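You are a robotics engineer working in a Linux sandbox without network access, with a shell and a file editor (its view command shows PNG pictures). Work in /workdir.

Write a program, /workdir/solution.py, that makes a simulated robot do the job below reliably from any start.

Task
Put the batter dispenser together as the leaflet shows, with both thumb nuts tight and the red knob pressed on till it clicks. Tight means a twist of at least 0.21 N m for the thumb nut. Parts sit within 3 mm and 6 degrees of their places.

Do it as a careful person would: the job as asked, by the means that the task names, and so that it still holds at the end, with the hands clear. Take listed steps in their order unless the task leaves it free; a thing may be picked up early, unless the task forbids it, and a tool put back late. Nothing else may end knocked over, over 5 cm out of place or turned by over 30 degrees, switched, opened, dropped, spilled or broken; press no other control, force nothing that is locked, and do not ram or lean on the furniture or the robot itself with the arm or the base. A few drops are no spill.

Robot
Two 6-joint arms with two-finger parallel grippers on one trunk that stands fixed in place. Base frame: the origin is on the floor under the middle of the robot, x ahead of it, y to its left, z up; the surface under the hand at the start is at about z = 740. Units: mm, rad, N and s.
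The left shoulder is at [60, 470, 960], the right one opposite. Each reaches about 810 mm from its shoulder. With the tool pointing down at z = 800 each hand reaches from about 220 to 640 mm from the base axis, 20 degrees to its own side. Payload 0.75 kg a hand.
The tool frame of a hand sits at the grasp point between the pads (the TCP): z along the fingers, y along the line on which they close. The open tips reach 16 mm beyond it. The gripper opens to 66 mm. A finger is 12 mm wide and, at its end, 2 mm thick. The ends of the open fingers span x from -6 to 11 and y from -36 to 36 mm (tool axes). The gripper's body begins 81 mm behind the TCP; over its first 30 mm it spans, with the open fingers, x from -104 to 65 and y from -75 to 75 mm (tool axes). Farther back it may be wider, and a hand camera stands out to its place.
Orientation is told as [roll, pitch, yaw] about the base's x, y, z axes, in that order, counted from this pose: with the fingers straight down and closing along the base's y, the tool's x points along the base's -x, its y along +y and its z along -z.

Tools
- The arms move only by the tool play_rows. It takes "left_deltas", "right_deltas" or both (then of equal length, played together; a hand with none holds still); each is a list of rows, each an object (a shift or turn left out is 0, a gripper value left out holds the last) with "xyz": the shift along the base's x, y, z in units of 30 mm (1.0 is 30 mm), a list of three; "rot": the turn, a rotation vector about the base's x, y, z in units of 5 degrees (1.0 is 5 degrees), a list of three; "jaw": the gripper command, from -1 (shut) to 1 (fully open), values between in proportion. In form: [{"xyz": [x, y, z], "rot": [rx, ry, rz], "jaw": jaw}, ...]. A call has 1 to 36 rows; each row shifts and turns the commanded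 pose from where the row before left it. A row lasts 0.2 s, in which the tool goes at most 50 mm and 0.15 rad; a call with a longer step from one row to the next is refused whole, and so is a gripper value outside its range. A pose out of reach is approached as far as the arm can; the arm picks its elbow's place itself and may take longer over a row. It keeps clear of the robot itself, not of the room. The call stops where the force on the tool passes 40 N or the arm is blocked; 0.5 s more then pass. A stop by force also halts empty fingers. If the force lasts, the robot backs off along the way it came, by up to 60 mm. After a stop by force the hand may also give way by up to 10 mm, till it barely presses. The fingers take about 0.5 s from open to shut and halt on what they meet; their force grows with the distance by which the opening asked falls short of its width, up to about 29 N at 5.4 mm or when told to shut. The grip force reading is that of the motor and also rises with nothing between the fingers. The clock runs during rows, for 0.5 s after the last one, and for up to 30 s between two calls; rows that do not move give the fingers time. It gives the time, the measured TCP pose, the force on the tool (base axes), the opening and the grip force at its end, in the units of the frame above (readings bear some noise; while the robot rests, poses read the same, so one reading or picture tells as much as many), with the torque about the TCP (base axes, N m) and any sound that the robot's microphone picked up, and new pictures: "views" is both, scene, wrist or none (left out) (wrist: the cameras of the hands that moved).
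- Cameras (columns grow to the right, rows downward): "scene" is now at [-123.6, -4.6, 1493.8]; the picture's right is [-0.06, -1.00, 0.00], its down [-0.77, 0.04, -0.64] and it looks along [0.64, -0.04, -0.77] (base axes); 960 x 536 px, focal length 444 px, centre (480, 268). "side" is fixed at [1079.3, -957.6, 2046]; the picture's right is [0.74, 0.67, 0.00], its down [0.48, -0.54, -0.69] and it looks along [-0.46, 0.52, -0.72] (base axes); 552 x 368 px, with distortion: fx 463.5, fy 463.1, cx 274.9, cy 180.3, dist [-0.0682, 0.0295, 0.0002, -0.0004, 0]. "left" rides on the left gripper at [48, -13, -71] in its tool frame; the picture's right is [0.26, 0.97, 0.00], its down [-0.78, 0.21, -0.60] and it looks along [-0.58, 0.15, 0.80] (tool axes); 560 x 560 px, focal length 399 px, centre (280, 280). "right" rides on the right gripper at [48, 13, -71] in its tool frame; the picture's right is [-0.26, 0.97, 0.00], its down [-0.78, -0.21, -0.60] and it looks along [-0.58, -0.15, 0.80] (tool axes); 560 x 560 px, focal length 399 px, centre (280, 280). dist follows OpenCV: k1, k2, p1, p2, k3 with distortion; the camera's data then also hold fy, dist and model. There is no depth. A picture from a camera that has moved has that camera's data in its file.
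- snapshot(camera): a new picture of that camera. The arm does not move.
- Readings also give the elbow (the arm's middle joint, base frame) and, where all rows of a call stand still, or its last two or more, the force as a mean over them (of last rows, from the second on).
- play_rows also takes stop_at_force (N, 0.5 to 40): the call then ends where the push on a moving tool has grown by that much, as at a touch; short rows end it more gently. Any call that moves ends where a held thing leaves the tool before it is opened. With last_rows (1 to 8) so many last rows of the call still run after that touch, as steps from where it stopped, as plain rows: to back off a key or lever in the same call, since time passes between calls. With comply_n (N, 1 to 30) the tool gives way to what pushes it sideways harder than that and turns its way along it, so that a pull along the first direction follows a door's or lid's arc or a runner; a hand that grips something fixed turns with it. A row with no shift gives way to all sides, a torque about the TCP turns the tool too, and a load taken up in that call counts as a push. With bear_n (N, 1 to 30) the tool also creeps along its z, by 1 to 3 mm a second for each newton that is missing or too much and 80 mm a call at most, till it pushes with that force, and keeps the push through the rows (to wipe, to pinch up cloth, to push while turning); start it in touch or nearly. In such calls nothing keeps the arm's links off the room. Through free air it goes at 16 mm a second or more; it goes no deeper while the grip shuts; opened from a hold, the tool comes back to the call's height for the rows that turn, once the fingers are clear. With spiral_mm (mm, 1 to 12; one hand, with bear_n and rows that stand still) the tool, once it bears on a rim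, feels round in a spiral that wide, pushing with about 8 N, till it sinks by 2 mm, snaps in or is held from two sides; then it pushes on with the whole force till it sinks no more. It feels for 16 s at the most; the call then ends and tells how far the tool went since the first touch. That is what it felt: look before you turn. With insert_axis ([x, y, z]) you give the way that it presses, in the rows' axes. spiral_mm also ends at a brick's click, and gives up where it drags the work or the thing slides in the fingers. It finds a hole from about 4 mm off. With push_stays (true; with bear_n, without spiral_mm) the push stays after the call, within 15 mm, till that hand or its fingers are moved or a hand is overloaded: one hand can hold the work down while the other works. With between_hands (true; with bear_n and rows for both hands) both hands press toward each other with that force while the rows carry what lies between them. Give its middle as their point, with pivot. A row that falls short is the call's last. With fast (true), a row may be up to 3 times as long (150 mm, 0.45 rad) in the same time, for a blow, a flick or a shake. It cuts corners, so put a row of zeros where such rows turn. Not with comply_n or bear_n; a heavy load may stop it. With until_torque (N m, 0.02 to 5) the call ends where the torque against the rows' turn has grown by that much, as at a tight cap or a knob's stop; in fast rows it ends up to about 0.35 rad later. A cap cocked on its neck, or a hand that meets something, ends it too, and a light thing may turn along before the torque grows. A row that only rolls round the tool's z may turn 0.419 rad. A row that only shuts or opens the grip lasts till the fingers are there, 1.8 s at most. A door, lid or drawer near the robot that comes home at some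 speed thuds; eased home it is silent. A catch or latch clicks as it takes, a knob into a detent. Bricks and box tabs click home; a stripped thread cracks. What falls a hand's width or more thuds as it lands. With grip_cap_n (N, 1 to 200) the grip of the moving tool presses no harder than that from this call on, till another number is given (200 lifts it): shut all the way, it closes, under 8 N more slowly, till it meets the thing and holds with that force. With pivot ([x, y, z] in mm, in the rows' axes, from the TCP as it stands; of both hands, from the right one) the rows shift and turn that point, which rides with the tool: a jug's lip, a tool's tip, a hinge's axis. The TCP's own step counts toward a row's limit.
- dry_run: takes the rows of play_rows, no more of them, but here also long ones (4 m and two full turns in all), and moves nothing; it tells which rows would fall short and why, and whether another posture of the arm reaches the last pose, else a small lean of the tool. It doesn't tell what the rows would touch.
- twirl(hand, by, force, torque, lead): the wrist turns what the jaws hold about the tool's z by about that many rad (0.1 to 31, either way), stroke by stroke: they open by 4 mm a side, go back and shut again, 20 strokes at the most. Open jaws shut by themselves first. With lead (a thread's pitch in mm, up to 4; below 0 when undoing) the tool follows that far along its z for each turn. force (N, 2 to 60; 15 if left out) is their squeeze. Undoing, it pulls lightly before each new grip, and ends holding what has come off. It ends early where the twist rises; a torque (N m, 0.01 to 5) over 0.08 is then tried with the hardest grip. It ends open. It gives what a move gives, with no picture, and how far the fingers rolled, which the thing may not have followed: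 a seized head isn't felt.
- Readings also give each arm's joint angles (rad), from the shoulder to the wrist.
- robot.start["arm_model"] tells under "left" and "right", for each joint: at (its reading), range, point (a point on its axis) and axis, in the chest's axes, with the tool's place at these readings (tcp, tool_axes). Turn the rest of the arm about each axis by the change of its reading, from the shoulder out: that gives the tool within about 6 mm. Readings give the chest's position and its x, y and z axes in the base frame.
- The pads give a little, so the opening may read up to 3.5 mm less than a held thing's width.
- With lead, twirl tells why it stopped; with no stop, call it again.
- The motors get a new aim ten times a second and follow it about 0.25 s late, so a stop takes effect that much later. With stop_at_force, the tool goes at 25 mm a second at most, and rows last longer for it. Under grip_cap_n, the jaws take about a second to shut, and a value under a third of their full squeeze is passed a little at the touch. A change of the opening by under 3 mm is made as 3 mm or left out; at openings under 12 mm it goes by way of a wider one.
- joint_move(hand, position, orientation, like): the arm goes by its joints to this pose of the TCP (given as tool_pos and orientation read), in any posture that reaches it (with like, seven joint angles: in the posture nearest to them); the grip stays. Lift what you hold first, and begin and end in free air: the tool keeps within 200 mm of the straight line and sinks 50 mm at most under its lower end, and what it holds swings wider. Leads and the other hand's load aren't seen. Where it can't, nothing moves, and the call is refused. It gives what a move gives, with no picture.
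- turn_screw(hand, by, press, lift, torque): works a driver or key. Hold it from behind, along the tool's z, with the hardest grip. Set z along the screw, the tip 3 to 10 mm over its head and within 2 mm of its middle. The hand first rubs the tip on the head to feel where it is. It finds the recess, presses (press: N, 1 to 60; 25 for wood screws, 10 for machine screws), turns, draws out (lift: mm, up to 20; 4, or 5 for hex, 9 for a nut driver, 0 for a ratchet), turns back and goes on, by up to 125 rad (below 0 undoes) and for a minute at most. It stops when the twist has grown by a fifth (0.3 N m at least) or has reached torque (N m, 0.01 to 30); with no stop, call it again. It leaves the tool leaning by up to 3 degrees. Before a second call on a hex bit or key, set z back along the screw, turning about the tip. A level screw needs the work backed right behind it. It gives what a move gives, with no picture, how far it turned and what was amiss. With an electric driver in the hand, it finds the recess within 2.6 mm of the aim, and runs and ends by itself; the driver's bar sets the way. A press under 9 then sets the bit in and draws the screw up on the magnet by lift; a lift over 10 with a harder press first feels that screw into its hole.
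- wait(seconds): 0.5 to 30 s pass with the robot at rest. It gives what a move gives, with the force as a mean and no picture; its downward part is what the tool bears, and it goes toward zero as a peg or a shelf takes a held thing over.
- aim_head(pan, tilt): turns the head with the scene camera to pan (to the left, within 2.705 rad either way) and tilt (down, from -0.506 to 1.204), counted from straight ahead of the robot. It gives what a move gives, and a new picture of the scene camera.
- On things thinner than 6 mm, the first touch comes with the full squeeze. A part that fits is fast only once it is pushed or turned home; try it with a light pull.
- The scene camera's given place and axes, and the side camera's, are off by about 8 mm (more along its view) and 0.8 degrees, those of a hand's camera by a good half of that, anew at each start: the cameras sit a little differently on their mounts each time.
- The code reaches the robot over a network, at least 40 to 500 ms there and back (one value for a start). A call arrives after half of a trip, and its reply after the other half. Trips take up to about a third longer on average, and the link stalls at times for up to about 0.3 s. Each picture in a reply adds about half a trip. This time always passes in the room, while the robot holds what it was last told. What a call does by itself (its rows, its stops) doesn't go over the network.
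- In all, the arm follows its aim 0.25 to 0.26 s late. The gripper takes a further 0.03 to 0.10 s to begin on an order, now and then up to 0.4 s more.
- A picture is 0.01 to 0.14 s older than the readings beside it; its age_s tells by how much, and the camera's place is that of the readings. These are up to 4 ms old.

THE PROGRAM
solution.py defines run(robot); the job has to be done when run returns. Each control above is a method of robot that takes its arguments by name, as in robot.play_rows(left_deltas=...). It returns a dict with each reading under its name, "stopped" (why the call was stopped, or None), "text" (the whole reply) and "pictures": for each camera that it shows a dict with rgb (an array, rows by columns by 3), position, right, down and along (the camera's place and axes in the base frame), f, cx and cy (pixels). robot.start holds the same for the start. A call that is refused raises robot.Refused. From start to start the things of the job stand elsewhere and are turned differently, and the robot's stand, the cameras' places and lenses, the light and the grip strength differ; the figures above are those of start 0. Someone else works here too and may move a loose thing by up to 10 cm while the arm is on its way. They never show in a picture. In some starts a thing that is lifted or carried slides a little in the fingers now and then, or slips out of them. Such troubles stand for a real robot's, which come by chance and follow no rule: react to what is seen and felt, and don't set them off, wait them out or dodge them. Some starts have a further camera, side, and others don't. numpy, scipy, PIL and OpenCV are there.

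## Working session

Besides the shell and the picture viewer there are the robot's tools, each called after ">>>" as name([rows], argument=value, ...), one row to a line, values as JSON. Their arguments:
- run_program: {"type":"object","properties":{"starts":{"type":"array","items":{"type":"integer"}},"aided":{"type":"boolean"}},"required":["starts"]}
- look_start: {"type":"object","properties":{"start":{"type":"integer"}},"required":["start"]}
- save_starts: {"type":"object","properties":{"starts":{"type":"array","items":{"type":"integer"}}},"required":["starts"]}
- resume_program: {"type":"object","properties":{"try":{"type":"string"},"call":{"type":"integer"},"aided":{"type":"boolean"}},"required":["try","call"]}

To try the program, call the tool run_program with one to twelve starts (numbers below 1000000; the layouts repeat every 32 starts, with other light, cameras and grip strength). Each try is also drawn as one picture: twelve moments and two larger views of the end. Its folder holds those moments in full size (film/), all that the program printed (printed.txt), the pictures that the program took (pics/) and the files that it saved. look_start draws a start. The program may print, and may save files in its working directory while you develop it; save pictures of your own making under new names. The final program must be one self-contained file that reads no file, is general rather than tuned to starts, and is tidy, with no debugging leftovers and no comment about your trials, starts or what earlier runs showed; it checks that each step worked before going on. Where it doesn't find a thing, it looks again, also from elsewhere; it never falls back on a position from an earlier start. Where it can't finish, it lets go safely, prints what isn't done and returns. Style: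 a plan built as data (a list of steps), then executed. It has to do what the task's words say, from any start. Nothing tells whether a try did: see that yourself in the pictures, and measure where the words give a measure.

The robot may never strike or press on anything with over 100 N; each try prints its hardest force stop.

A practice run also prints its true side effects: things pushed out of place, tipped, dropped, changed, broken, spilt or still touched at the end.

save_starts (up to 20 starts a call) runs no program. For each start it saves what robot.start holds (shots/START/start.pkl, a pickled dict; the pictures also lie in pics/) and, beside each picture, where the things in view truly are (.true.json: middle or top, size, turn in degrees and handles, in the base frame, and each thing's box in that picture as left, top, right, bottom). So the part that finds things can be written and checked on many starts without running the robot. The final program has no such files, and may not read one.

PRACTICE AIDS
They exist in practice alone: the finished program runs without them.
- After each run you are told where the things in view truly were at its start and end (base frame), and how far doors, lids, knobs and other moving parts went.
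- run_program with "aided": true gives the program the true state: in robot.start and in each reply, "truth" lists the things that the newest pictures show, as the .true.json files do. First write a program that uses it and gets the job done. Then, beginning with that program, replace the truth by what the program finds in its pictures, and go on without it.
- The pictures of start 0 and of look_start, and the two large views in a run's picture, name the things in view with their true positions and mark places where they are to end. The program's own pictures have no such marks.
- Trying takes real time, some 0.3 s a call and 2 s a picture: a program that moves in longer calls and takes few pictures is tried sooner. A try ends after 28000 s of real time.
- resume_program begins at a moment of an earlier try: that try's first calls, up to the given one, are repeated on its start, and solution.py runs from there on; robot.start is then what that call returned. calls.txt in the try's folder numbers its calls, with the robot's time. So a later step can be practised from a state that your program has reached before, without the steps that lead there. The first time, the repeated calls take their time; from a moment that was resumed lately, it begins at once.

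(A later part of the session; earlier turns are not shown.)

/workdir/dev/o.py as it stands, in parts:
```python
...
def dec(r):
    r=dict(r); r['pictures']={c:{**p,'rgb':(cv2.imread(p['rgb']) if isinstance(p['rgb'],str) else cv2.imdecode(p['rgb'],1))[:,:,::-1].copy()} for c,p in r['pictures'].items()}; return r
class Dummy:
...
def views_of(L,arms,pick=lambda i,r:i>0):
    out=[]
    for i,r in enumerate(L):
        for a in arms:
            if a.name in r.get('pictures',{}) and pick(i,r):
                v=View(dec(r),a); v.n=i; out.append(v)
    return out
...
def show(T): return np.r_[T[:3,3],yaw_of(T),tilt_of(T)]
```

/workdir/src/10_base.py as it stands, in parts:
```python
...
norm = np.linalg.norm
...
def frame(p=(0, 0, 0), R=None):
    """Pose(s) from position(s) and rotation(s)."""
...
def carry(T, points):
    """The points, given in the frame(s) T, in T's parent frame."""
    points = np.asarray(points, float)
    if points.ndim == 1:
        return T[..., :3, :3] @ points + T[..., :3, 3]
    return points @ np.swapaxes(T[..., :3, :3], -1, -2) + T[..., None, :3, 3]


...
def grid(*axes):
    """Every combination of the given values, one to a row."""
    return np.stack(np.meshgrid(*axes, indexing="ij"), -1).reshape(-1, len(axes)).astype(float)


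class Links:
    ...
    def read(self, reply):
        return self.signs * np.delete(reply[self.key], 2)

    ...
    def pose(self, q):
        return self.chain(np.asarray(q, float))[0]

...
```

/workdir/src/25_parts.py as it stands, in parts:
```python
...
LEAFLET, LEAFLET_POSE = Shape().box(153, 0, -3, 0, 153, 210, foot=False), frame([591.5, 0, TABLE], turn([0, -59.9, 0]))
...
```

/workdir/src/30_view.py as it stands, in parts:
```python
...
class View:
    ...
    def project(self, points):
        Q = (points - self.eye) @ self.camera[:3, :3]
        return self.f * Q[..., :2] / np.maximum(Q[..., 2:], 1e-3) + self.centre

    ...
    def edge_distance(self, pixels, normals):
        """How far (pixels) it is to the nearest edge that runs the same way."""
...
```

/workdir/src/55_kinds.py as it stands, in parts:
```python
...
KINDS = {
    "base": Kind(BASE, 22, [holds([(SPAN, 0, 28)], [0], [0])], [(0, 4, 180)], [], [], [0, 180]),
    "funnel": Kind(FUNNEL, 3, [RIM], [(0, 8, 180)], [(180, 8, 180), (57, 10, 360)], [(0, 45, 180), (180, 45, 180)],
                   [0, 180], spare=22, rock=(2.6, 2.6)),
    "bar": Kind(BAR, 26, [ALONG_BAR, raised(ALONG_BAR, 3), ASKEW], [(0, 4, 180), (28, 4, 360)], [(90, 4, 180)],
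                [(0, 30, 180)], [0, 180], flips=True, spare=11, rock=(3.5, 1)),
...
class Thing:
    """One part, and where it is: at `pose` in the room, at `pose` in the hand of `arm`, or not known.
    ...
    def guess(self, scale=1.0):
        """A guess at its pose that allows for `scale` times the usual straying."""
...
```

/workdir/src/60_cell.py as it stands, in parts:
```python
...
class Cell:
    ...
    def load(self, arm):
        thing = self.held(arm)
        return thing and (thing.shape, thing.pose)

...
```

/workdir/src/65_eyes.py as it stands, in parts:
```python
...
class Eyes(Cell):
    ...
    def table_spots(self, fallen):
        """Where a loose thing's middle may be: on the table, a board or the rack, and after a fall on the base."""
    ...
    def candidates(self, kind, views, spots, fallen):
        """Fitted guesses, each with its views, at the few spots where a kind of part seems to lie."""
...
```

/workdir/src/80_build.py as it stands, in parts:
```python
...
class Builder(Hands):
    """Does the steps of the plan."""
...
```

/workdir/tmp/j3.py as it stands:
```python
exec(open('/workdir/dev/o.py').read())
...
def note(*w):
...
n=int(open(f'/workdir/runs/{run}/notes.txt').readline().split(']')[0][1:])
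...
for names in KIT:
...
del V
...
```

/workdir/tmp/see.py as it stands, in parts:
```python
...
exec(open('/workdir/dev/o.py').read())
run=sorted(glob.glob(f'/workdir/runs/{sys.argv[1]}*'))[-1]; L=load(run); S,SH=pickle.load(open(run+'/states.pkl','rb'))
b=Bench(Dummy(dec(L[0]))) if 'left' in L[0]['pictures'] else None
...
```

```bash
cd /workdir; for s in 32 34 35 36 39 43 51 57 61; do echo "== $s"; grep "turn \|stroke\|DONE tighten\|sits nut" runs/033_start$s/notes.txt | awk '/turn/{ if ($5==0.25 || /stopped/) printf "%s:%s%s ", $5, $4, (/stopped/?"S":""); else n++; next} /stroke/{printf "{%s %s %s} ",$3,$4,$5; next} /sits/{printf "n=%d z=%s | ",n,$0~/x/?"":substr($0,index($0,"True")+5,22); n=0; next} {print ""}' | sed 's/  */ /g'; done; ls runs/033_start34; tail -30 runs/033_start34/printed.txt | cut -c1-250
```

```text
== 32
n=0 z=[-0.86 -0.94 -0.8 -2. | n=0 z=[-0.19 -0.01 -0.53 0. | {left 9 20.0} n=11 z=[-0.19 -0.85 -3.89 -0. | {left 9 20.0} 0.14:109.1S 0.25:27.52 0.14:1.53S 0.25:1.27S 0.14:0.93S 0.25:1.69S n=7 z=[-0.76 -0.59 -6.45 -1. | 
n=0 z=[ 0.52 -0.87 -0.69 -0. | n=0 z=[-0.11 -0.47 -0.54 -0. | {right 9 30.0} n=11 z=[-0.09 -0.27 -4.58 0. | {right 9 30.0} 0.14:108.02S 0.25:1.1S 0.14:2.46S 0.25:1.0S n=6 z=[-0.77 0.48 -6.88 0. | 
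== 34
n=0 z=[-0.2 0.28 -0.68 -0. | n=0 z=[ 0.36 -0.77 -0.43 -0. | {right 5 40.0} n=20 z=[-0.35 -0.78 -3.82 -0. | {right 5 40.0} 0.14:24.05S {right 6 40.0} 0.14:2.04S 0.25:23.9S 0.14:32.12S 0.25:29.67 0.14:14.97S 0.25:28.72 0.14:24.01S 0.25:29.74 n=14 z=[-0.09 0.16 -6.53 -0. | 
n=0 z=[-0.03 0.09 -1.3 0. | n=0 z=[-0.21 -0.48 -0.54 0. | {right 9 30.0} {right 9 30.0} 0.14:21.5S 0.25:30.79 n=19 z=[ 0.08 0.22 -6.21 -0. | {left 8 20.0} 0.14:22.31S 0.25:1.4S 0.14:1.6S 0.25:1.21S n=0 z=[ 0.19 0.31 -6.25 -0. | 
== 35
n=0 z=[-0.05 0.46 -0.19 -0. | n=0 z=[-0.23 0.17 -0.28 -0. | {left 9 20.0} n=11 z=[-0.7 0.58 -3.83 -0. | {left 9 20.0} 0.14:9.53S 0.25:27.0S 0.14:4.14S 0.25:27.58 0.14:5.18S 0.25:24.59S n=7 z=[-0.44 0.54 -6.41 0. | 
n=0 z=[ 0.16 0.44 0.86 -0. | n=0 z=[ 0.01 0.25 -0.01 -0. | {right 9 30.0} n=11 z=[-0.84 -0.85 -3.67 -0. | {right 9 30.0} 0.14:3.06S 0.25:28.14 0.14:0.86S 0.25:28.77 0.14:73.67S 0.25:6.53S 0.14:8.34S 0.25:8.42S n=9 z=[-0.52 0.6 -6.27 -0. | 
== 36
n=0 z=[-0.14 0.28 -0.36 0. | n=0 z=[-0.32 0.45 -0.07 -0. | {left 5 40.0} n=21 z=[-0.2 0.37 -3.64 0. | {left 5 40.0} 0.14:16.86S 0.25:12.16S 0.14:12.96S 0.25:29.08 0.14:1.85S 0.25:2.1S n=15 z=[-0.08 -0. -6.09 0. | 
n=0 z=[ 0.58 -0.07 -0.35 -0. | n=0 z=[ 0.17 -0.43 -0.29 -0. | {left 9 20.0} 0.14:20.94S 0.25:30.16 0.14:18.9S {left 9 10.0} 0.14:2.59S 0.25:28.51 0.14:2.16S 0.25:15.57S 0.14:1.28S 0.25:18.01S n=18 z=[ 0.39 -0.77 -6.22 -0. | 
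== 39
n=0 z=[ 1.32 -2.02 -0.4 -2. | n=0 z=[-0.06 -0.18 -0.25 0. | {left 9 0.0} n=11 z=[ 0.03 0.05 -4.03 -0. | {left 9 0.0} 0.14:80.29S 0.25:4.7S 0.14:2.51S 0.25:1.66S n=7 z=[ 0.33 0.34 -7.01 -0. | 
n=0 z=[-0.15 -0.46 -0.38 -0. | n=0 z=[ 0.08 -0.1 -0.47 -1. | {left 9 20.0} n=11 z=[-0.3 -0.14 -4.14 -1. | {left 9 20.0} 0.14:1.71S 0.25:1.23S 0.14:2.88S 0.25:4.04S n=7 z=[-0.27 -0.54 -6.44 -0. | 
== 43
n=0 z=[ 1.25 -0.3 1.48 0. | n=0 z=[ 0.89 0.78 -0.35 -0. | {left 9 0.0} n=11 z=[-0.15 -0.72 -3.91 0. | {left 9 0.0} 0.14:77.13S 0.25:12.13S 0.14:3.32S 0.25:8.23S n=7 z=[-0.59 0.87 -6.45 -0. | 
n=0 z=[ 0.12 0.35 0.12 0. | n=0 z=[ 0.5 -0.13 -0.11 0. | {right 9 30.0} n=11 z=[-0.34 0.32 -3.99 -0. | {right 9 30.0} 0.14:116.69S 0.25:3.78S 0.14:1.85S 0.25:1.0S n=6 z=[-0.3 0.53 -6.43 0. | 
== 51
n=0 z=[ 0.35 0.26 -0.37 0. | n=0 z=[-0.19 -0.09 -0.18 0. | {right 9 30.0} n=11 z=[-0.66 0.28 -3.9 -0. | {right 9 30.0} 0.14:1.62S 0.25:27.94S 0.14:1.38S 0.25:29.15 0.14:6.53S 0.25:5.07S n=7 z=[-0.85 0.2 -6.23 -0. | 
n=0 z=[ 0.6 0.19 -0.63 0. | n=0 z=[-0.54 -0.14 -0.25 -0. | {right 9 0.0} n=11 z=[ 0.07 -0.27 -3.85 0. | {right 9 0.0} 0.14:34.21S 0.25:13.17S 0.14:3.23S 0.25:11.34S n=7 z=[ 0.29 -0.44 -6.38 -0. | 
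== 57
n=0 z=[ 0.7 -0.14 -0.01 0. | n=0 z=[ 0.25 -0.27 -0.21 0. | {left 9 0.0} n=11 z=[ 0.49 0.54 -4.02 -0. | {left 9 0.0} 0.14:15.08S 0.25:22.78S 0.14:2.53S 0.25:2.11S n=7 z=[ 0.28 -0.44 -6.43 -1. | 
n=0 z=[-0.26 -0.02 -0.07 -1. | n=0 z=[ 0.16 -0.11 -0.35 -0. | {right 9 20.0} n=11 z=[-0.05 0.21 -4.28 -0. | {right 9 10.0} 0.14:117.73S 0.25:0.74S 0.14:1.18S 0.25:0.61S n=6 z=[ 0.09 0.54 -6.52 0. | 
== 61
n=0 z=[ 0.7 -2.19 1.92 -1. | n=0 z=[-0.28 -0.01 -0.44 -0. | {right 8 30.0} n=12 z=[ 0.1 0.59 -3.76 -0. | {right 8 30.0} 0.14:15.39S 0.25:30.56 0.14:44.68S 0.25:30.08 0.14:27.43S 0.25:29.46 0.14:2.19S 0.25:29.01 0.14:1.74S 0.25:1.56S 0.14:2.11S 0.25:1.52S n=8 z=[ 0.09 -0.45 -6.2 -0. | 
n=0 z=[-0.3 -0.09 -0.01 -0. | n=0 z=[ 0.27 -0.33 -0.39 -1. | {right 9 0.0} n=11 z=[ 0.4 0.46 -3.87 -1. | {right 9 0.0} 0.14:15.81S {right 9 0.0} 0.14:5.08S 0.25:17.58S 0.14:2.29S 0.25:1.47S n=7 z=[-0.42 -0.07 -6.43 -0. | 
calls.txt
film
film.png
log.pkl
notes.txt
pics
printed.txt
solution.py
states.pkl
Trying to tighten the first thumb nut: the fingers missed the nut.
Trying to tighten the second thumb nut: the fingers missed the nut.
The dispenser is put together.
calls 980 cpu 243 MB 470 heard ['snap']
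```

```bash
cd /workdir; python3 - <<'E'
import pickle,numpy as np
for s in (34,61):
  L=pickle.load(open(f'runs/033_start{s}/log.pkl','rb'))
  last=None
  for c,r in enumerate(L):
    if r['control']=='snapshot' and c>500:
        for t in r.get('truth',[]):
            if 'nut' in t['name'] and t['centre'][2]>900:
                k=(t['name'],t['yaw'],t['centre'][2])
                if k!=last: print(s,c,t['name'],t['centre'],t['yaw'],t['tilt'],t['foot_top_z']) if last else print(t)
                last=k
E
ls dev; ls tmp | head -80
```

```text
{'name': 'thumb nut', 'centre': [587.0, -55.0, 918.0], 'size': [28.0, 28.0, 17.0], 'yaw': 3.0, 'tilt': 0, 'foot_top_z': [909.0, 927.0]}
34 633 thumb nut [587.0, -55.0, 916.0] -142.0 0 [907.0, 924.0]
34 704 thumb nut [587.0, -55.0, 915.0] 91.0 0 [907.0, 924.0]
34 723 thumb nut [437.0, -9.0, 942.0] 110.0 1 [934.0, 951.0]
34 723 thumb nut [587.0, -55.0, 915.0] 91.0 0 [907.0, 924.0]
34 725 thumb nut [437.0, -9.0, 943.0] 110.0 1 [934.0, 951.0]
34 725 thumb nut [587.0, -55.0, 915.0] 91.0 0 [907.0, 924.0]
34 733 thumb nut [438.0, -8.0, 921.0] 110.0 0 [913.0, 930.0]
34 733 thumb nut [587.0, -55.0, 915.0] 91.0 0 [907.0, 924.0]
34 735 thumb nut [438.0, -8.0, 921.0] 110.0 0 [913.0, 930.0]
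34 735 thumb nut [587.0, -55.0, 915.0] 91.0 0 [907.0, 924.0]
34 737 thumb nut [438.0, -8.0, 921.0] 110.0 0 [913.0, 930.0]
34 737 thumb nut [587.0, -55.0, 915.0] 91.0 0 [907.0, 924.0]
34 740 thumb nut [438.0, -9.0, 921.0] 110.0 0 [913.0, 930.0]
34 740 thumb nut [587.0, -55.0, 915.0] 91.0 0 [907.0, 924.0]
34 742 thumb nut [438.0, -9.0, 921.0] 110.0 0 [913.0, 930.0]
34 742 thumb nut [587.0, -55.0, 915.0] 91.0 0 [907.0, 924.0]
34 743 thumb nut [438.0, -9.0, 921.0] 110.0 0 [913.0, 930.0]
34 743 thumb nut [587.0, -55.0, 915.0] 91.0 0 [907.0, 924.0]
34 805 thumb nut [439.0, 10.0, 919.0] 119.0 0 [910.0, 927.0]
34 805 thumb nut [583.0, -53.0, 915.0] 85.0 0 [907.0, 924.0]
34 807 thumb nut [439.0, 10.0, 919.0] 119.0 0 [910.0, 927.0]
34 807 thumb nut [583.0, -53.0, 915.0] 85.0 0 [907.0, 924.0]
34 809 thumb nut [439.0, 10.0, 919.0] 119.0 0 [910.0, 927.0]
34 809 thumb nut [583.0, -53.0, 915.0] 85.0 0 [907.0, 924.0]
34 813 thumb nut [439.0, 10.0, 919.0] 119.0 0 [910.0, 927.0]
34 813 thumb nut [583.0, -53.0, 915.0] 85.0 0 [907.0, 924.0]
34 815 thumb nut [439.0, 10.0, 919.0] 119.0 0 [910.0, 927.0]
34 815 thumb nut [583.0, -53.0, 915.0] 85.0 0 [907.0, 924.0]
34 817 thumb nut [439.0, 10.0, 919.0] 119.0 0 [910.0, 927.0]
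34 817 thumb nut [583.0, -53.0, 915.0] 85.0 0 [907.0, 924.0]
34 897 thumb nut [442.0, 18.0, 915.0] -32.0 0 [907.0, 924.0]
34 897 thumb nut [581.0, -52.0, 915.0] 83.0 0 [907.0, 924.0]
34 899 thumb nut [442.0, 18.0, 915.0] -32.0 0 [907.0, 924.0]
34 899 thumb nut [581.0, -52.0, 915.0] 83.0 0 [907.0, 924.0]
34 902 thumb nut [442.0, 18.0, 915.0] -32.0 0 [907.0, 924.0]
34 902 thumb nut [581.0, -52.0, 915.0] 83.0 0 [907.0, 924.0]
34 929 thumb nut [442.0, 18.0, 915.0] -32.0 0 [907.0, 924.0]
34 929 thumb nut [580.0, -52.0, 915.0] 83.0 0 [907.0, 924.0]
34 931 thumb nut [442.0, 18.0, 915.0] -32.0 0 [907.0, 924.0]
34 931 thumb nut [580.0, -52.0, 915.0] 83.0 0 [907.0, 924.0]
34 936 thumb nut [442.0, 18.0, 915.0] -32.0 0 [907.0, 924.0]
34 936 thumb nut [580.0, -52.0, 915.0] 83.0 0 [907.0, 924.0]
34 940 thumb nut [442.0, 18.0, 915.0] -32.0 0 [907.0, 924.0]
34 940 thumb nut [580.0, -52.0, 915.0] 83.0 0 [907.0, 924.0]
34 947 thumb nut [442.0, 18.0, 915.0] -32.0 0 [907.0, 924.0]
34 947 thumb nut [580.0, -52.0, 915.0] 83.0 0 [907.0, 924.0]
34 950 thumb nut [442.0, 18.0, 915.0] -32.0 0 [907.0, 924.0]
34 950 thumb nut [580.0, -52.0, 915.0] 83.0 0 [907.0, 924.0]
34 952 thumb nut [442.0, 18.0, 915.0] -32.0 0 [907.0, 924.0]
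34 952 thumb nut [580.0, -52.0, 915.0] 83.0 0 [907.0, 924.0]
34 955 thumb nut [442.0, 18.0, 915.0] -32.0 0 [907.0, 924.0]
34 955 thumb nut [580.0, -52.0, 915.0] 83.0 0 [907.0, 924.0]
34 962 thumb nut [442.0, 18.0, 915.0] -32.0 0 [907.0, 924.0]
34 962 thumb nut [580.0, -52.0, 915.0] 83.0 0 [907.0, 924.0]
34 965 thumb nut [442.0, 18.0, 915.0] -32.0 0 [907.0, 924.0]
34 965 thumb nut [580.0, -52.0, 915.0] 83.0 0 [907.0, 924.0]
{'name': 'thumb nut', 'centre': [440.0, 4.0, 918.0], 'size': [28.0, 28.0, 17.0], 'yaw': 121.0, 'tilt': 0, 'foot_top_z': [909.0, 927.0]}
61 666 thumb nut [440.0, 3.0, 915.0] -115.0 0 [907.0, 924.0]
61 683 thumb nut [437.0, -152.0, 944.0] -138.0 1 [935.0, 952.0]
61 683 thumb nut [440.0, 3.0, 915.0] -115.0 0 [907.0, 924.0]
61 685 thumb nut [437.0, -152.0, 944.0] -138.0 1 [935.0, 953.0]
61 685 thumb nut [440.0, 3.0, 915.0] -115.0 0 [907.0, 924.0]
61 690 thumb nut [440.0, -152.0, 921.0] -137.0 0 [913.0, 930.0]
61 690 thumb nut [440.0, 3.0, 915.0] -115.0 0 [907.0, 924.0]
61 692 thumb nut [440.0, -152.0, 921.0] -137.0 0 [913.0, 930.0]
61 692 thumb nut [440.0, 3.0, 915.0] -115.0 0 [907.0, 924.0]
61 695 thumb nut [439.0, -152.0, 921.0] -137.0 0 [913.0, 930.0]
61 695 thumb nut [440.0, 3.0, 915.0] -115.0 0 [907.0, 924.0]
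61 698 thumb nut [440.0, -152.0, 921.0] -137.0 0 [913.0, 930.0]
61 698 thumb nut [440.0, 3.0, 915.0] -115.0 0 [907.0, 924.0]
61 699 thumb nut [440.0, -152.0, 921.0] -137.0 0 [913.0, 930.0]
61 699 thumb nut [440.0, 3.0, 915.0] -115.0 0 [907.0, 924.0]
61 702 thumb nut [440.0, -152.0, 921.0] -137.0 0 [913.0, 930.0]
61 702 thumb nut [440.0, 3.0, 915.0] -115.0 0 [907.0, 924.0]
61 767 thumb nut [440.0, -151.0, 918.0] -4.0 1 [909.0, 926.0]
61 767 thumb nut [440.0, 3.0, 915.0] -115.0 0 [907.0, 924.0]
61 769 thumb nut [440.0, -151.0, 918.0] -4.0 1 [909.0, 926.0]
61 769 thumb nut [440.0, 3.0, 915.0] -115.0 0 [907.0, 924.0]
61 772 thumb nut [440.0, -151.0, 918.0] -4.0 1 [909.0, 926.0]
61 772 thumb nut [440.0, 3.0, 915.0] -115.0 0 [907.0, 924.0]
61 825 thumb nut [440.0, -152.0, 915.0] -134.0 0 [907.0, 924.0]
61 825 thumb nut [441.0, 3.0, 915.0] -115.0 0 [907.0, 924.0]
61 828 thumb nut [440.0, -152.0, 915.0] -134.0 0 [907.0, 924.0]
61 828 thumb nut [441.0, 3.0, 915.0] -115.0 0 [907.0, 924.0]
61 830 thumb nut [440.0, -152.0, 915.0] -134.0 0 [907.0, 924.0]
61 830 thumb nut [441.0, 3.0, 915.0] -115.0 0 [907.0, 924.0]
61 834 thumb nut [440.0, -152.0, 915.0] -134.0 0 [907.0, 924.0]
61 834 thumb nut [441.0, 3.0, 915.0] -115.0 0 [907.0, 924.0]
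61 837 thumb nut [440.0, -152.0, 915.0] -134.0 0 [907.0, 924.0]
61 837 thumb nut [441.0, 3.0, 915.0] -115.0 0 [907.0, 924.0]
61 840 thumb nut [440.0, -152.0, 915.0] -134.0 0 [907.0, 924.0]
61 840 thumb nut [441.0, 3.0, 915.0] -115.0 0 [907.0, 924.0]
61 865 thumb nut [440.0, -152.0, 915.0] -157.0 0 [907.0, 924.0]
61 865 thumb nut [440.0, 2.0, 915.0] -114.0 0 [907.0, 924.0]
61 868 thumb nut [440.0, -152.0, 915.0] -157.0 0 [907.0, 924.0]
61 868 thumb nut [440.0, 2.0, 915.0] -114.0 0 [907.0, 924.0]
61 873 thumb nut [440.0, -152.0, 915.0] -157.0 0 [907.0, 924.0]
61 873 thumb nut [440.0, 2.0, 915.0] -114.0 0 [907.0, 924.0]
61 880 thumb nut [440.0, -152.0, 915.0] -157.0 0 [907.0, 924.0]
61 880 thumb nut [440.0, 2.0, 915.0] -114.0 0 [907.0, 924.0]
61 883 thumb nut [440.0, -152.0, 915.0] -157.0 0 [907.0, 924.0]
61 883 thumb nut [440.0, 2.0, 915.0] -114.0 0 [907.0, 924.0]
61 885 thumb nut [440.0, -152.0, 915.0] -157.0 0 [907.0, 924.0]
61 885 thumb nut [440.0, 2.0, 915.0] -114.0 0 [907.0, 924.0]
61 888 thumb nut [440.0, -152.0, 915.0] -157.0 0 [907.0, 924.0]
61 888 thumb nut [440.0, 2.0, 915.0] -114.0 0 [907.0, 924.0]
61 890 thumb nut [440.0, -152.0, 915.0] -157.0 0 [907.0, 924.0]
61 890 thumb nut [440.0, 2.0, 915.0] -114.0 0 [907.0, 924.0]
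61 892 thumb nut [440.0, -152.0, 915.0] -157.0 0 [907.0, 924.0]
61 892 thumb nut [440.0, 2.0, 915.0] -114.0 0 [907.0, 924.0]
61 896 thumb nut [440.0, -152.0, 915.0] -157.0 0 [907.0, 924.0]
61 896 thumb nut [440.0, 2.0, 915.0] -114.0 0 [907.0, 924.0]
61 901 thumb nut [440.0, -152.0, 915.0] -157.0 0 [907.0, 924.0]
61 901 thumb nut [440.0, 2.0, 915.0] -114.0 0 [907.0, 924.0]
61 902 thumb nut [440.0, -152.0, 915.0] -157.0 0 [907.0, 924.0]
61 902 thumb nut [440.0, 2.0, 915.0] -114.0 0 [907.0, 924.0]
61 904 thumb nut [440.0, -152.0, 915.0] -157.0 0 [907.0, 924.0]
61 904 thumb nut [440.0, 2.0, 915.0] -114.0 0 [907.0, 924.0]
61 907 thumb nut [440.0, -152.0, 915.0] -157.0 0 [907.0, 924.0]
61 907 thumb nut [440.0, 2.0, 915.0] -114.0 0 [907.0, 924.0]
61 913 thumb nut [440.0, -152.0, 915.0] -157.0 0 [907.0, 924.0]
61 913 thumb nut [440.0, 2.0, 915.0] -114.0 0 [907.0, 924.0]
61 916 thumb nut [440.0, -152.0, 915.0] -157.0 0 [907.0, 924.0]
61 916 thumb nut [440.0, 2.0, 915.0] -114.0 0 [907.0, 924.0]
61 919 thumb nut [440.0, -152.0, 915.0] -157.0 0 [907.0, 924.0]
61 919 thumb nut [440.0, 2.0, 915.0] -114.0 0 [907.0, 924.0]
61 922 thumb nut [440.0, -152.0, 915.0] -157.0 0 [907.0, 924.0]
61 922 thumb nut [440.0, 2.0, 915.0] -114.0 0 [907.0, 924.0]
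61 928 thumb nut [440.0, -152.0, 915.0] -157.0 0 [907.0, 924.0]
61 928 thumb nut [440.0, 2.0, 915.0] -114.0 0 [907.0, 924.0]
61 930 thumb nut [440.0, -152.0, 915.0] -157.0 0 [907.0, 924.0]
61 930 thumb nut [440.0, 2.0, 915.0] -114.0 0 [907.0, 924.0]
61 932 thumb nut [440.0, -152.0, 915.0] -157.0 0 [907.0, 924.0]
61 932 thumb nut [440.0, 2.0, 915.0] -114.0 0 [907.0, 924.0]
61 935 thumb nut [440.0, -152.0, 915.0] -157.0 0 [907.0, 924.0]
61 935 thumb nut [440.0, 2.0, 915.0] -114.0 0 [907.0, 924.0]
61 943 thumb nut [440.0, -152.0, 915.0] -157.0 0 [907.0, 924.0]
61 943 thumb nut [441.0, 2.0, 915.0] -114.0 0 [907.0, 924.0]
61 945 thumb nut [440.0, -152.0, 915.0] -157.0 0 [907.0, 924.0]
61 945 thumb nut [441.0, 2.0, 915.0] -114.0 0 [907.0, 924.0]
61 947 thumb nut [440.0, -152.0, 915.0] -157.0 0 [907.0, 924.0]
61 947 thumb nut [441.0, 2.0, 915.0] -114.0 0 [907.0, 924.0]
61 950 thumb nut [440.0, -152.0, 915.0] -157.0 0 [907.0, 924.0]
61 950 thumb nut [440.0, 2.0, 915.0] -114.0 0 [907.0, 924.0]
arm0.py
arm1.py
basic.py
e1.py
e10.py
e11.py
e12.py
e13.py
e2.py
e20.py
e21.py
e22.py
e23.py
e24.py
e25.py
e26.py
e27.py
e28.py
e3.py
e30.py
e4.py
e5.py
e6.py
e7.py
e8.py
e9.py
geo.py
kin.py
o.py
off.py
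stub.py
tail.py
tail_old.py
vis.py
x0.py
T.pkl
a.py
a.txt
a1.py
a2.py
arm_model.pkl
b.py
b.txt
b2.py
c1.py
c2.py
c3.py
c4.py
cal1.pkl
cal_006_start1.pkl
cal_006_start22.pkl
cams.py
cams5.pkl
cams5b.pkl
cl.py
d0.py
dr.py
ed.py
f1.py
f2.py
f3.py
f4.py
f5.py
fing.py
fingers.pkl
g1.py
g2.py
g3.py
j.py
j1.py
j2.py
j3.py
j4.py
k1.py
k2.py
k3.py
k4.py
k5.py
lf1.pkl
lf13.pkl
lf24.pkl
lf6.pkl
lg.py
m.png
m0.png
m1.png
m2.png
mem.txt
mont.py
o1.txt
ov.py
p1.py
pk.py
q1.py
s1.py
s2.py
s3.py
s4.py
s4_a.txt
s4_b.txt
s5.py
s6.py
s7.py
s8.py
scal_0.pkl
scal_1.pkl
scal_10.pkl
scal_13.pkl
scal_14.pkl
scal_18.pkl
scal_2.pkl
scal_21.pkl
scal_24.pkl
scal_26.pkl
scal_29.pkl
```

```bash
cd /workdir; cat tmp/j3.py; cat tmp/ed.py; cat tmp/tab.py; cat dev/stub.py; for s in 32 34 35 36 39 43 46 51 57 61; do echo "== $s"; grep "maybe spring\|found spring" runs/033_start$s/notes.txt | head -12 | cut -c1-100; done
```

```text
exec(open('/workdir/dev/o.py').read())
import resource
def note(*w):
    if w[0]=='found': print(*w)
run=sys.argv[1]; L=load(run); print(rss()); c=Builder(Dummy(dec(L[0])))
n=int(open(f'/workdir/runs/{run}/notes.txt').readline().split(']')[0][1:])
V=views_of(L,c.arms,lambda i,r:0<i<=n and r['control']=='snapshot'); print(rss())
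c.survey(V); print(rss(),calibrate.debug)
for names in KIT:
    c.things+=[Thing(x) for x in names]; c.find(c.things[-len(names):],V,c.table_spots(False)); print(rss())
del V
c.relay=lambda *a:print('relay'); c.locate=lambda t:None; c.make_room(SEATS); print(rss())
def sub(f,a,b):
    f=f if '/' in f else __import__('glob').glob(f'/workdir/src/{f}*')[0]
    s=open(f).read(); assert s.count(a)==1,(f,a,s.count(a)); open(f,'w').write(s.replace(a,b))
def between(f,a,b,new):
    f=f if '/' in f else __import__('glob').glob(f'/workdir/src/{f}*')[0]
    s=open(f).read(); i=s.index(a); j=s.index(b,i) if b else len(s); open(f,'w').write(s[:i]+new+s[j:])
import json, glob, pickle, numpy as np
def truth(s):
    T=[]
    for f in glob.glob(f'shots/{s}/pics/*.true.json'):
        for t in json.load(open(f))['things']:
            if not any(u['name']==t['name'] and u['centre']==t['centre'] for u in T): T.append(t)
    return T
if __name__=='__main__':
  for s in range(32):
    d=pickle.load(open(f'shots/{s}/start.pkl','rb'))
    p=d['pictures']['scene']
    print(s,'cam',p['position'].round(0),'f',round(p['f']),p['rgb'].shape[:2],'dist' in p,d['head pan, tilt'],'side' in d['pictures'],'L',np.round(d['left_tool_pos']),'R',np.round(d['right_tool_pos']), d['pictures']['left']['f'], d['pictures']['left']['rgb'].shape[:2], 'dist' in d['pictures']['left'],d['chest position'])
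"""planner test: perfect arms, no pictures. python3 dev/stub.py [-v] starts"""
exec(open('/workdir/dev/o.py').read()); sys.path.insert(0,'/workdir/tmp'); from tab import truth
N={'dispenser base':'base','batter funnel':'funnel','bridge bar':'bar','drip catcher':'cup','square post':'post','valve rod':'rod','coil spring':'spring','portion ring':'ring','thumb nut':'nut','lift knob':'knob'}
V='-v' in sys.argv; OUT=[]
def note(*w):
    if V and w[0] not in('hover','peck','sits','turn','pressing','gripped','  lined'): print(*[np.round(x,1) if isinstance(x,(float,np.floating,np.ndarray)) else x for x in w])
    if w[0]=='carry' and w[3]>5: OUT.append(f'{w[1]}:{w[2][0]}{w[3]:.0f}')
    if w[0]=='relay': OUT.append(f'RELAY {w[1]} {w[2]:.0f} t{w[4][4]:.0f}')
    if w[0]=='TROUBLE': OUT.append(f'!!{w[1]}')
    if w[0]=='stroke' and w[2]<7: OUT.append(f'stroke{w[2]}')
    if w[0]=='press' and w[2]>3: OUT.append(f'press{w[2]:.0f}')
def who():
    import traceback
    return label[-12:]+':'+'>'.join(f.name for f in traceback.extract_stack()[-7:-3])
def setq(arm,q):
    arm.bench.reply[arm.links.key]=np.insert(q*arm.links.signs,2,0); arm.aim=q
def play(arm,path,opening=None,pressing=False,**o):
    path=np.array(path); r=arm.bench.reply; r['stopped']=None
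    if opening is not None and not C.held(arm): r[arm.name+'_gripper_width']=opening
    fn=sys._getframe(2).f_code.co_name; fn=sys._getframe(3).f_code.co_name if fn=='slide' else fn
    if 'until_torque' in o:
        r['stopped']='torque'; setq(arm,path[1]); return False
    if sys._getframe(1).f_code.co_name=='press': arm.bench.sounds.append('snap'); return True
    if not pressing:
        tgt=[t for t in C.things if t.pose is not None and t.arm is None and norm(t.centre-arm.tool[:3,3])<t.shape.radius+30] if fn in('twist','press') else []
        cl=C.clutter(arm,without=tgt).clearance(arm,path,arm.opening,C.load(arm) if fn=='travel' else None).min()
        if cl<(2 if fn=='travel' else -0.5): OUT.append(f'close({who()},{cl:.0f})')
    if arm.links.room(path).min()<-0.05: OUT.append(f'limit({who()},{arm.links.room(path).min():.2f},{arm.links.room(path).argmin()}/{len(path)})')
    setq(arm,path[-1]); return True
def grip(arm,opening,force=200):
    if opening==0: opening=min((t for t in C.things if t.pose is not None),key=lambda t:cKDTree(carry(t.world,t.shape.skin)).query(carry(arm.tool,PAD))[0]+30*(t.name=='base')).kind.width
    arm.bench.reply[arm.name+'_gripper_width']=opening; return opening
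def look(arm):
    v=copy(arm.first_view); v.joints={a:a.q for a in C.arms}; v.openings={a:a.opening for a in C.arms}; v.locate(); return v
Arm.play,Arm.grip,Arm.look=play,grip,look; Arm.settle=lambda s,T,*a:None
polish=lambda *a,**k:None
def refit(s,thing,views,*a,**k):
    if thing.host and thing.name=='nut' and sys._getframe(3).f_code.co_name=='tighten': thing.pose[2,3]=740+NUT_TIGHT
    if sys._getframe(1).f_code.co_name=='line_up' and not thing.host and thing.name!='base':
        l=sys._getframe(1).f_locals
        for m in l['marks']:
            ey=[unit(v.eye-m) for v in views if v.sees((m+8*unit(v.eye-m))[None],C.screens(thing))[0]]
            ang=max([np.degrees(np.arccos(min(1,abs(a@b)))) for a in ey for b in ey]+[0])
            if ang<25 and l['scale']==1 and (len(l['marks'])==1 or not ey): OUT.append(f'views({thing.name},{len(ey)},{ang:.0f})')
    return True
Builder.refit=refit; Builder.confirm=Builder.inspect=lambda *a:None
R0=dec(load('031_start0')[0])
def world(s):
    global C
    C=c=Builder(Dummy(R0)); T=truth(s); rod=[t for t in T if t['name']=='valve rod'][0]['centre']; d=np.array([rod[0]-435,rod[1]+270,0.])
    lf=([t['centre'][1]-d[1] for t in T if 'leaflet' in t['name'] and 'batter' in t['name']]+[-25])[0]
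    c.fixtures=fixture_points(lf-214); c.backdrop=[(LEAFLET,frame([0,lf,0])@LEAFLET_POSE)]
    for a in c.arms: a.stand=frame(-d); setq(a,a.joints(a.rest)); a.first_view.locate()
    T+=[dict(name=n,centre=np.array(p)+d,yaw=0,tilt=0) for k,n,p in[(5,'lift knob',(267,-169,757)),(26,'lift knob',(267,-324,754)),(31,'portion ring',(253,-68,750))] if k==s]
    for t in T:
        if t['name'] in N:
            th=Thing(N[t['name']]); p=np.array(t['centre'])-d; R=spin(t['yaw'])
            if th.name=='bar': R=min((R@turn([k*t['tilt'],0,0]) for k in(1,-1)),key=lambda R:-R[:2,2]@(p[:2]-[310,-25]))
            elif t['tilt']>60: R=R@turn([t['tilt'],0,0])
            elif t['tilt']:
                ring=p+16*spin(ROUND)[:,:,0]; w=-((ground(ring)-740)[:,None]*(ring-p)).sum(0)+[1e-3,0,0]; R=turn(t['tilt']*unit(np.cross(UP,w)))@R
            th.pose=frame(p,R)@frame(-th.shape.middle); c.things.append(th)
    return c
if __name__=='__main__':
  _print=print
  for s in [int(a) for a in sys.argv[1:] if a!='-v']:
    OUT.clear(); t0=time.time(); c=world(s)
    if len(c.things)<12: print(s,'missing',sorted(t.name for t in c.things)); continue
    for label,action,*args in PLAN[1:]:
        try: action(c,*args)
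        except Trouble as e: OUT.append(f'!!{label}: {e}'); break
    c.stand_clear(); print(s,f'{time.time()-t0:.0f}s',*dict.fromkeys(OUT),sep=' | ',flush=True)
== 32
[68]    maybe spring 0.7 0.67 1403 [ 269.75 -338.78  746.44  139.4    90.04]
[68]    maybe spring 0.69 0.5 1343 [305.48 -66.63 744.99  87.36  85.54]
[68]    maybe spring 0.67 0.48 1286 [305.18  14.96 744.09  90.01  87.4 ]
[68]    maybe spring 0.58 0.56 1406 [309.52 -45.04 745.38   1.57  98.25]
[68]    maybe spring 0.55 0.53 1439 [ 269.75 -338.8   752.93   -0.03   12.67]
[68] found spring 0.67 [ 269.75 -338.78  746.44  139.4    90.04]
[74]    maybe spring 0.82 0.64 973 [ 268.87 -339.43  747.74  138.89   90.14]
[74]    maybe spring 0.79 0.65 973 [ 269.64 -337.09  749.67  144.6    79.67]
[74]    maybe spring 0.69 0.38 1009 [ 255.59 -348.56  750.91   84.98   78.83]
[74]    maybe spring 0.58 0.37 1008 [ 282.49 -347.84  751.04  -91.66   78.97]
[74]    maybe spring 0.64 0.55 862 [ 272.25 -339.72  755.78   -1.73   41.33]
[74] found spring 0.65 [ 269.64 -337.09  749.67  144.6    79.67]
== 34
[68]    maybe spring 0.72 0.6 1501 [ 461.07 -334.79  745.04   -0.04   91.11]
[68]    maybe spring 0.5 0.42 1506 [ 461.83 -335.64  753.98   -0.89   18.7 ]
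[68] found spring 0.6 [ 461.07 -334.79  745.04   -0.04   91.11]
[75]    maybe spring 0.84 0.65 975 [ 461.09 -335.08  748.39    0.45   90.09]
[75]    maybe spring 0.71 0.64 898 [ 461.08 -334.82  748.41 -179.43   89.8 ]
[75] found spring 0.65 [ 461.09 -335.08  748.39    0.45   90.09]
== 35
[68]    maybe spring 0.55 0.48 1373 [ 495.61 -340.88  745.34   96.69  103.43]
[68]    maybe spring 0.8 0.77 1666 [ 485.61 -340.2   754.51   -0.      0.81]
[68] found spring 0.77 [ 485.61 -340.2   754.51   -0.      0.81]
== 36
[68]    maybe spring 0.6 0.52 1003 [305.16 -65.63 744.38  90.62  85.9 ]
[68]    maybe spring 0.55 0.49 1590 [ 375.98 -332.92  745.07   -1.28   89.91]
[68]    maybe spring 0.8 0.79 1781 [ 375.95 -341.66  754.93    0.      0.45]
[68] found spring 0.79 [ 375.95 -341.66  754.93    0.      0.45]
== 39
[68]    maybe spring 0.65 0.64 835 [304.22  15.15 747.89  91.44  86.75]
[68]    maybe spring 0.76 0.72 1751 [536.12 -77.72 753.86  -0.03   2.58]
[68] found spring 0.72 [536.12 -77.72 753.86  -0.03   2.58]
[373]    maybe spring 0.6 0.39 898 [ 311.82 -186.22  755.07    1.8    98.03]
[373]    maybe spring 0.65 0.44 975 [ 312.38 -185.84  756.07 -175.63   84.55]
[373]    maybe spring 0.86 0.78 1047 [ 311.39 -177.12  761.46    0.01    1.12]
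[373] found spring 0.78 [ 311.39 -177.12  761.46    0.01    1.12]
== 43
[68]    maybe spring 0.68 0.43 1362 [306.7  -65.59 747.27  84.68 102.68]
[68]    maybe spring 0.6 0.58 1467 [308.84 -45.05 746.1    2.43 100.05]
[68]    maybe spring 0.6 0.45 1311 [304.37  16.7  744.92  89.42  88.6 ]
[68]    maybe spring 0.84 0.82 1757 [ 367.28 -181.18  762.89   -0.      0.29]
[68] found spring 0.82 [ 367.28 -181.18  762.89   -0.      0.29]
== 46
[68]    maybe spring 0.66 0.48 1021 [309.77 -66.29 746.57  89.85  88.32]
[68]    maybe spring 0.6 0.56 1547 [309.59 -43.86 745.08   2.81 101.88]
[68]    maybe spring 0.59 0.46 1447 [314.4   15.59 745.55  92.34  95.51]
[68]    maybe spring 0.52 0.49 1602 [309.65  -6.82 744.31  -0.03  88.96]
[68]    maybe spring 0.75 0.7 1779 [ 474.39 -313.69  761.88   -0.01    2.68]
[68] found spring 0.7 [ 474.39 -313.69  761.88   -0.01    2.68]
[75]    maybe spring 0.63 0.49 804 [ 469.86 -306.77  756.41   35.49   87.27]
[75]    maybe spring 0.65 0.43 867 [ 480.8  -307.57  758.78  -43.26   88.8 ]
[75]    maybe spring 0.53 0.4 765 [ 463.   -298.81  755.88   39.86   77.38]
[75]    maybe spring 0.77 0.65 1003 [ 475.14 -313.46  762.59   -0.      0.95]
[75] found spring 0.65 [ 475.14 -313.46  762.59   -0.      0.95]
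[99]    maybe spring 0.66 0.48 874 [ 288.38 -164.77  756.95   83.86   85.67]
== 51
[68]    maybe spring 0.73 0.65 1284 [315.03 -66.62 746.49  91.89  94.89]
[68]    maybe spring 0.59 0.47 1310 [314.65  14.03 746.13  91.51  97.14]
[68]    maybe spring 0.85 0.82 1702 [543.91  60.43 754.52  -0.     0.15]
[68] found spring 0.82 [543.91  60.43 754.52  -0.     0.15]
== 57
[68]    maybe spring 0.74 0.59 1300 [305.1  -66.46 744.82  89.18  87.8 ]
[68]    maybe spring 0.69 0.56 1452 [ 251.72 -217.73  747.42   91.06   89.96]
[68]    maybe spring 0.6 0.48 1217 [308.31  15.27 746.52  95.45 100.47]
[68]    maybe spring 0.58 0.55 1351 [309.04 -44.58 746.43   3.62 106.4 ]
[68] found spring 0.59 [305.1  -66.46 744.82  89.18  87.8 ]
[76]    maybe spring 0.56 0.52 588 [304.62 -64.   745.54  89.94  86.7 ]
[76]    maybe spring 0.4 0.36 538 [315.37 -43.52 756.04  -0.02  89.79]
[76]    maybe spring 0.56 0.52 663 [304.65 -64.2  745.74 -88.85  92.45]
[76]    maybe spring 0.39 0.39 586 [309.15 -45.46 744.14   2.42  85.4 ]
[76]    maybe spring 0.43 0.25 1067 [285.21 -65.49 768.1   -0.73  32.44]
[76]    maybe spring 0.4 0.15 978 [308.13 -64.35 755.47  -0.     3.13]
[76] found spring 0.52 [304.65 -64.2  745.74 -88.85  92.45]
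== 61
[67]    maybe spring 0.63 0.5 1334 [314.75 -66.08 744.7   88.59  92.3 ]
[67]    maybe spring 0.59 0.47 1282 [304.45  13.62 746.48  90.26  88.35]
[67]    maybe spring 0.56 0.43 1483 [308.94  -6.11 747.16  -0.91  76.62]
[67]    maybe spring 0.53 0.39 1430 [502.84 164.7  755.54  92.73  78.79]
[67]    maybe spring 0.74 0.77 1744 [ 485.03 -166.4   762.47   -0.      0.63]
[67] found spring 0.77 [ 485.03 -166.4   762.47   -0.      0.63]
```

```bash
cd /workdir; cat > tmp/rb.py <<'E'
exec(open('/workdir/dev/o.py').read())
def ribs(guess,views,mm):
    axis=carry(guess.pose,grid([0],[0],np.arange(5,26))); out=[]
    for view in views:
        at=view.project(axis)
        out.append((view.edge_distance(at,np.broadcast_to(at[-1]-at[0],at.shape))<mm*view.f/norm(view.eye-axis[0])).mean())
    return np.mean(out)
for s in sys.argv[1:]:
    run=f'/workdir/runs/033_start{s}'; L=load(run); S,SH=pickle.load(open(run+'/states.pkl','rb')); c=Builder(Dummy(dec(L[0])))
    lines=open(run+'/notes.txt').read().splitlines(); n=int(lines[0].split(']')[0][1:])
    st=[x for x in S if x[0]==n][-1]
    for a,(e,t) in zip(c.arms,st[1]): a.error,a.stand=e,t
    c.backdrop=[(LEAFLET,frame([0,float(lines[1].split()[-1]),0])@LEAFLET_POSE)]
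    for nm,k,p,a in st[2]:
        if nm!='spring': t=Thing(nm); t.pose=p; c.things.append(t)
    V=views_of(L,c.arms,lambda i,r:0<i<=n and r['control']=='snapshot')
    for g,near in c.candidates(KINDS['spring'],V,c.table_spots(False),False):
        print(s,round(g.score,2),show(g.pose@g.pivot),[round(ribs(g,near,m),2) for m in (1,1.5,2)],flush=True)
E
(python3 tmp/rb.py 32 34 36 39 43 > tmp/a.txt &  python3 tmp/rb.py 46 51 57 61 35 > tmp/b.txt; wait); cat tmp/a.txt tmp/b.txt
```

```text
32 0.67 [ 269.75 -338.78  746.44  139.4    90.04] [np.float64(0.83), np.float64(0.91), np.float64(0.96)]
32 0.5 [305.48 -66.63 744.99  87.36  85.54] [np.float64(0.0), np.float64(0.0), np.float64(0.0)]
32 0.48 [305.18  14.96 744.09  90.01  87.4 ] [np.float64(0.0), np.float64(0.0), np.float64(0.0)]
32 0.56 [309.52 -45.04 745.38   1.57  98.25] [np.float64(0.0), np.float64(0.0), np.float64(0.0)]
32 0.53 [ 269.75 -338.8   752.93   -0.03   12.67] [np.float64(0.81), np.float64(0.85), np.float64(0.89)]
34 0.6 [ 461.07 -334.79  745.04   -0.04   91.11] [np.float64(0.31), np.float64(0.4), np.float64(0.49)]
34 0.42 [ 461.83 -335.64  753.98   -0.89   18.7 ] [np.float64(0.12), np.float64(0.21), np.float64(0.3)]
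36 0.52 [305.16 -65.63 744.38  90.62  85.9 ] [np.float64(0.06), np.float64(0.08), np.float64(0.1)]
36 0.49 [ 375.98 -332.92  745.07   -1.28   89.91] [np.float64(0.15), np.float64(0.24), np.float64(0.31)]
36 0.79 [ 375.95 -341.66  754.93    0.      0.45] [np.float64(0.39), np.float64(0.54), np.float64(0.7)]
39 0.64 [304.22  15.15 747.89  91.44  86.75] [np.float64(0.0), np.float64(0.0), np.float64(0.0)]
39 0.72 [536.12 -77.72 753.86  -0.03   2.58] [np.float64(0.3), np.float64(0.46), np.float64(0.65)]
43 0.43 [306.7  -65.59 747.27  84.68 102.68] [np.float64(0.0), np.float64(0.0), np.float64(0.0)]
43 0.58 [308.84 -45.05 746.1    2.43 100.05] [np.float64(0.02), np.float64(0.03), np.float64(0.03)]
43 0.45 [304.37  16.7  744.92  89.42  88.6 ] [np.float64(0.0), np.float64(0.0), np.float64(0.0)]
43 0.82 [ 367.28 -181.18  762.89   -0.      0.29] [np.float64(0.53), np.float64(0.7), np.float64(0.84)]
46 0.48 [309.77 -66.29 746.57  89.85  88.32] [np.float64(0.0), np.float64(0.0), np.float64(0.0)]
46 0.56 [309.59 -43.86 745.08   2.81 101.88] [np.float64(0.0), np.float64(0.0), np.float64(0.0)]
46 0.46 [314.4   15.59 745.55  92.34  95.51] [np.float64(0.0), np.float64(0.0), np.float64(0.0)]
46 0.49 [309.65  -6.82 744.31  -0.03  88.96] [np.float64(0.0), np.float64(0.0), np.float64(0.0)]
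46 0.7 [ 474.39 -313.69  761.88   -0.01    2.68] [np.float64(0.48), np.float64(0.62), np.float64(0.67)]
51 0.65 [315.03 -66.62 746.49  91.89  94.89] [np.float64(0.0), np.float64(0.0), np.float64(0.0)]
51 0.47 [314.65  14.03 746.13  91.51  97.14] [np.float64(0.0), np.float64(0.0), np.float64(0.0)]
51 0.82 [543.91  60.43 754.52  -0.     0.15] [np.float64(0.35), np.float64(0.48), np.float64(0.6)]
57 0.59 [305.1  -66.46 744.82  89.18  87.8 ] [np.float64(0.0), np.float64(0.0), np.float64(0.0)]
57 0.56 [ 251.72 -217.73  747.42   91.06   89.96] [np.float64(0.6), np.float64(0.76), np.float64(0.8)]
57 0.48 [308.31  15.27 746.52  95.45 100.47] [np.float64(0.0), np.float64(0.0), np.float64(0.0)]
57 0.55 [309.04 -44.58 746.43   3.62 106.4 ] [np.float64(0.0), np.float64(0.0), np.float64(0.0)]
61 0.5 [314.75 -66.08 744.7   88.59  92.3 ] [np.float64(0.0), np.float64(0.0), np.float64(0.0)]
61 0.47 [304.45  13.62 746.48  90.26  88.35] [np.float64(0.0), np.float64(0.0), np.float64(0.0)]
61 0.43 [308.94  -6.11 747.16  -0.91  76.62] [np.float64(0.0), np.float64(0.0), np.float64(0.0)]
61 0.39 [502.84 164.7  755.54  92.73  78.79] [np.float64(0.05), np.float64(0.09), np.float64(0.1)]
61 0.77 [ 485.03 -166.4   762.47   -0.      0.63] [np.float64(0.55), np.float64(0.63), np.float64(0.74)]
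35 0.48 [ 495.61 -340.88  745.34   96.69  103.43] [np.float64(0.16), np.float64(0.23), np.float64(0.4)]
35 0.77 [ 485.61 -340.2   754.51   -0.      0.81] [np.float64(0.5), np.float64(0.58), np.float64(0.64)]
```

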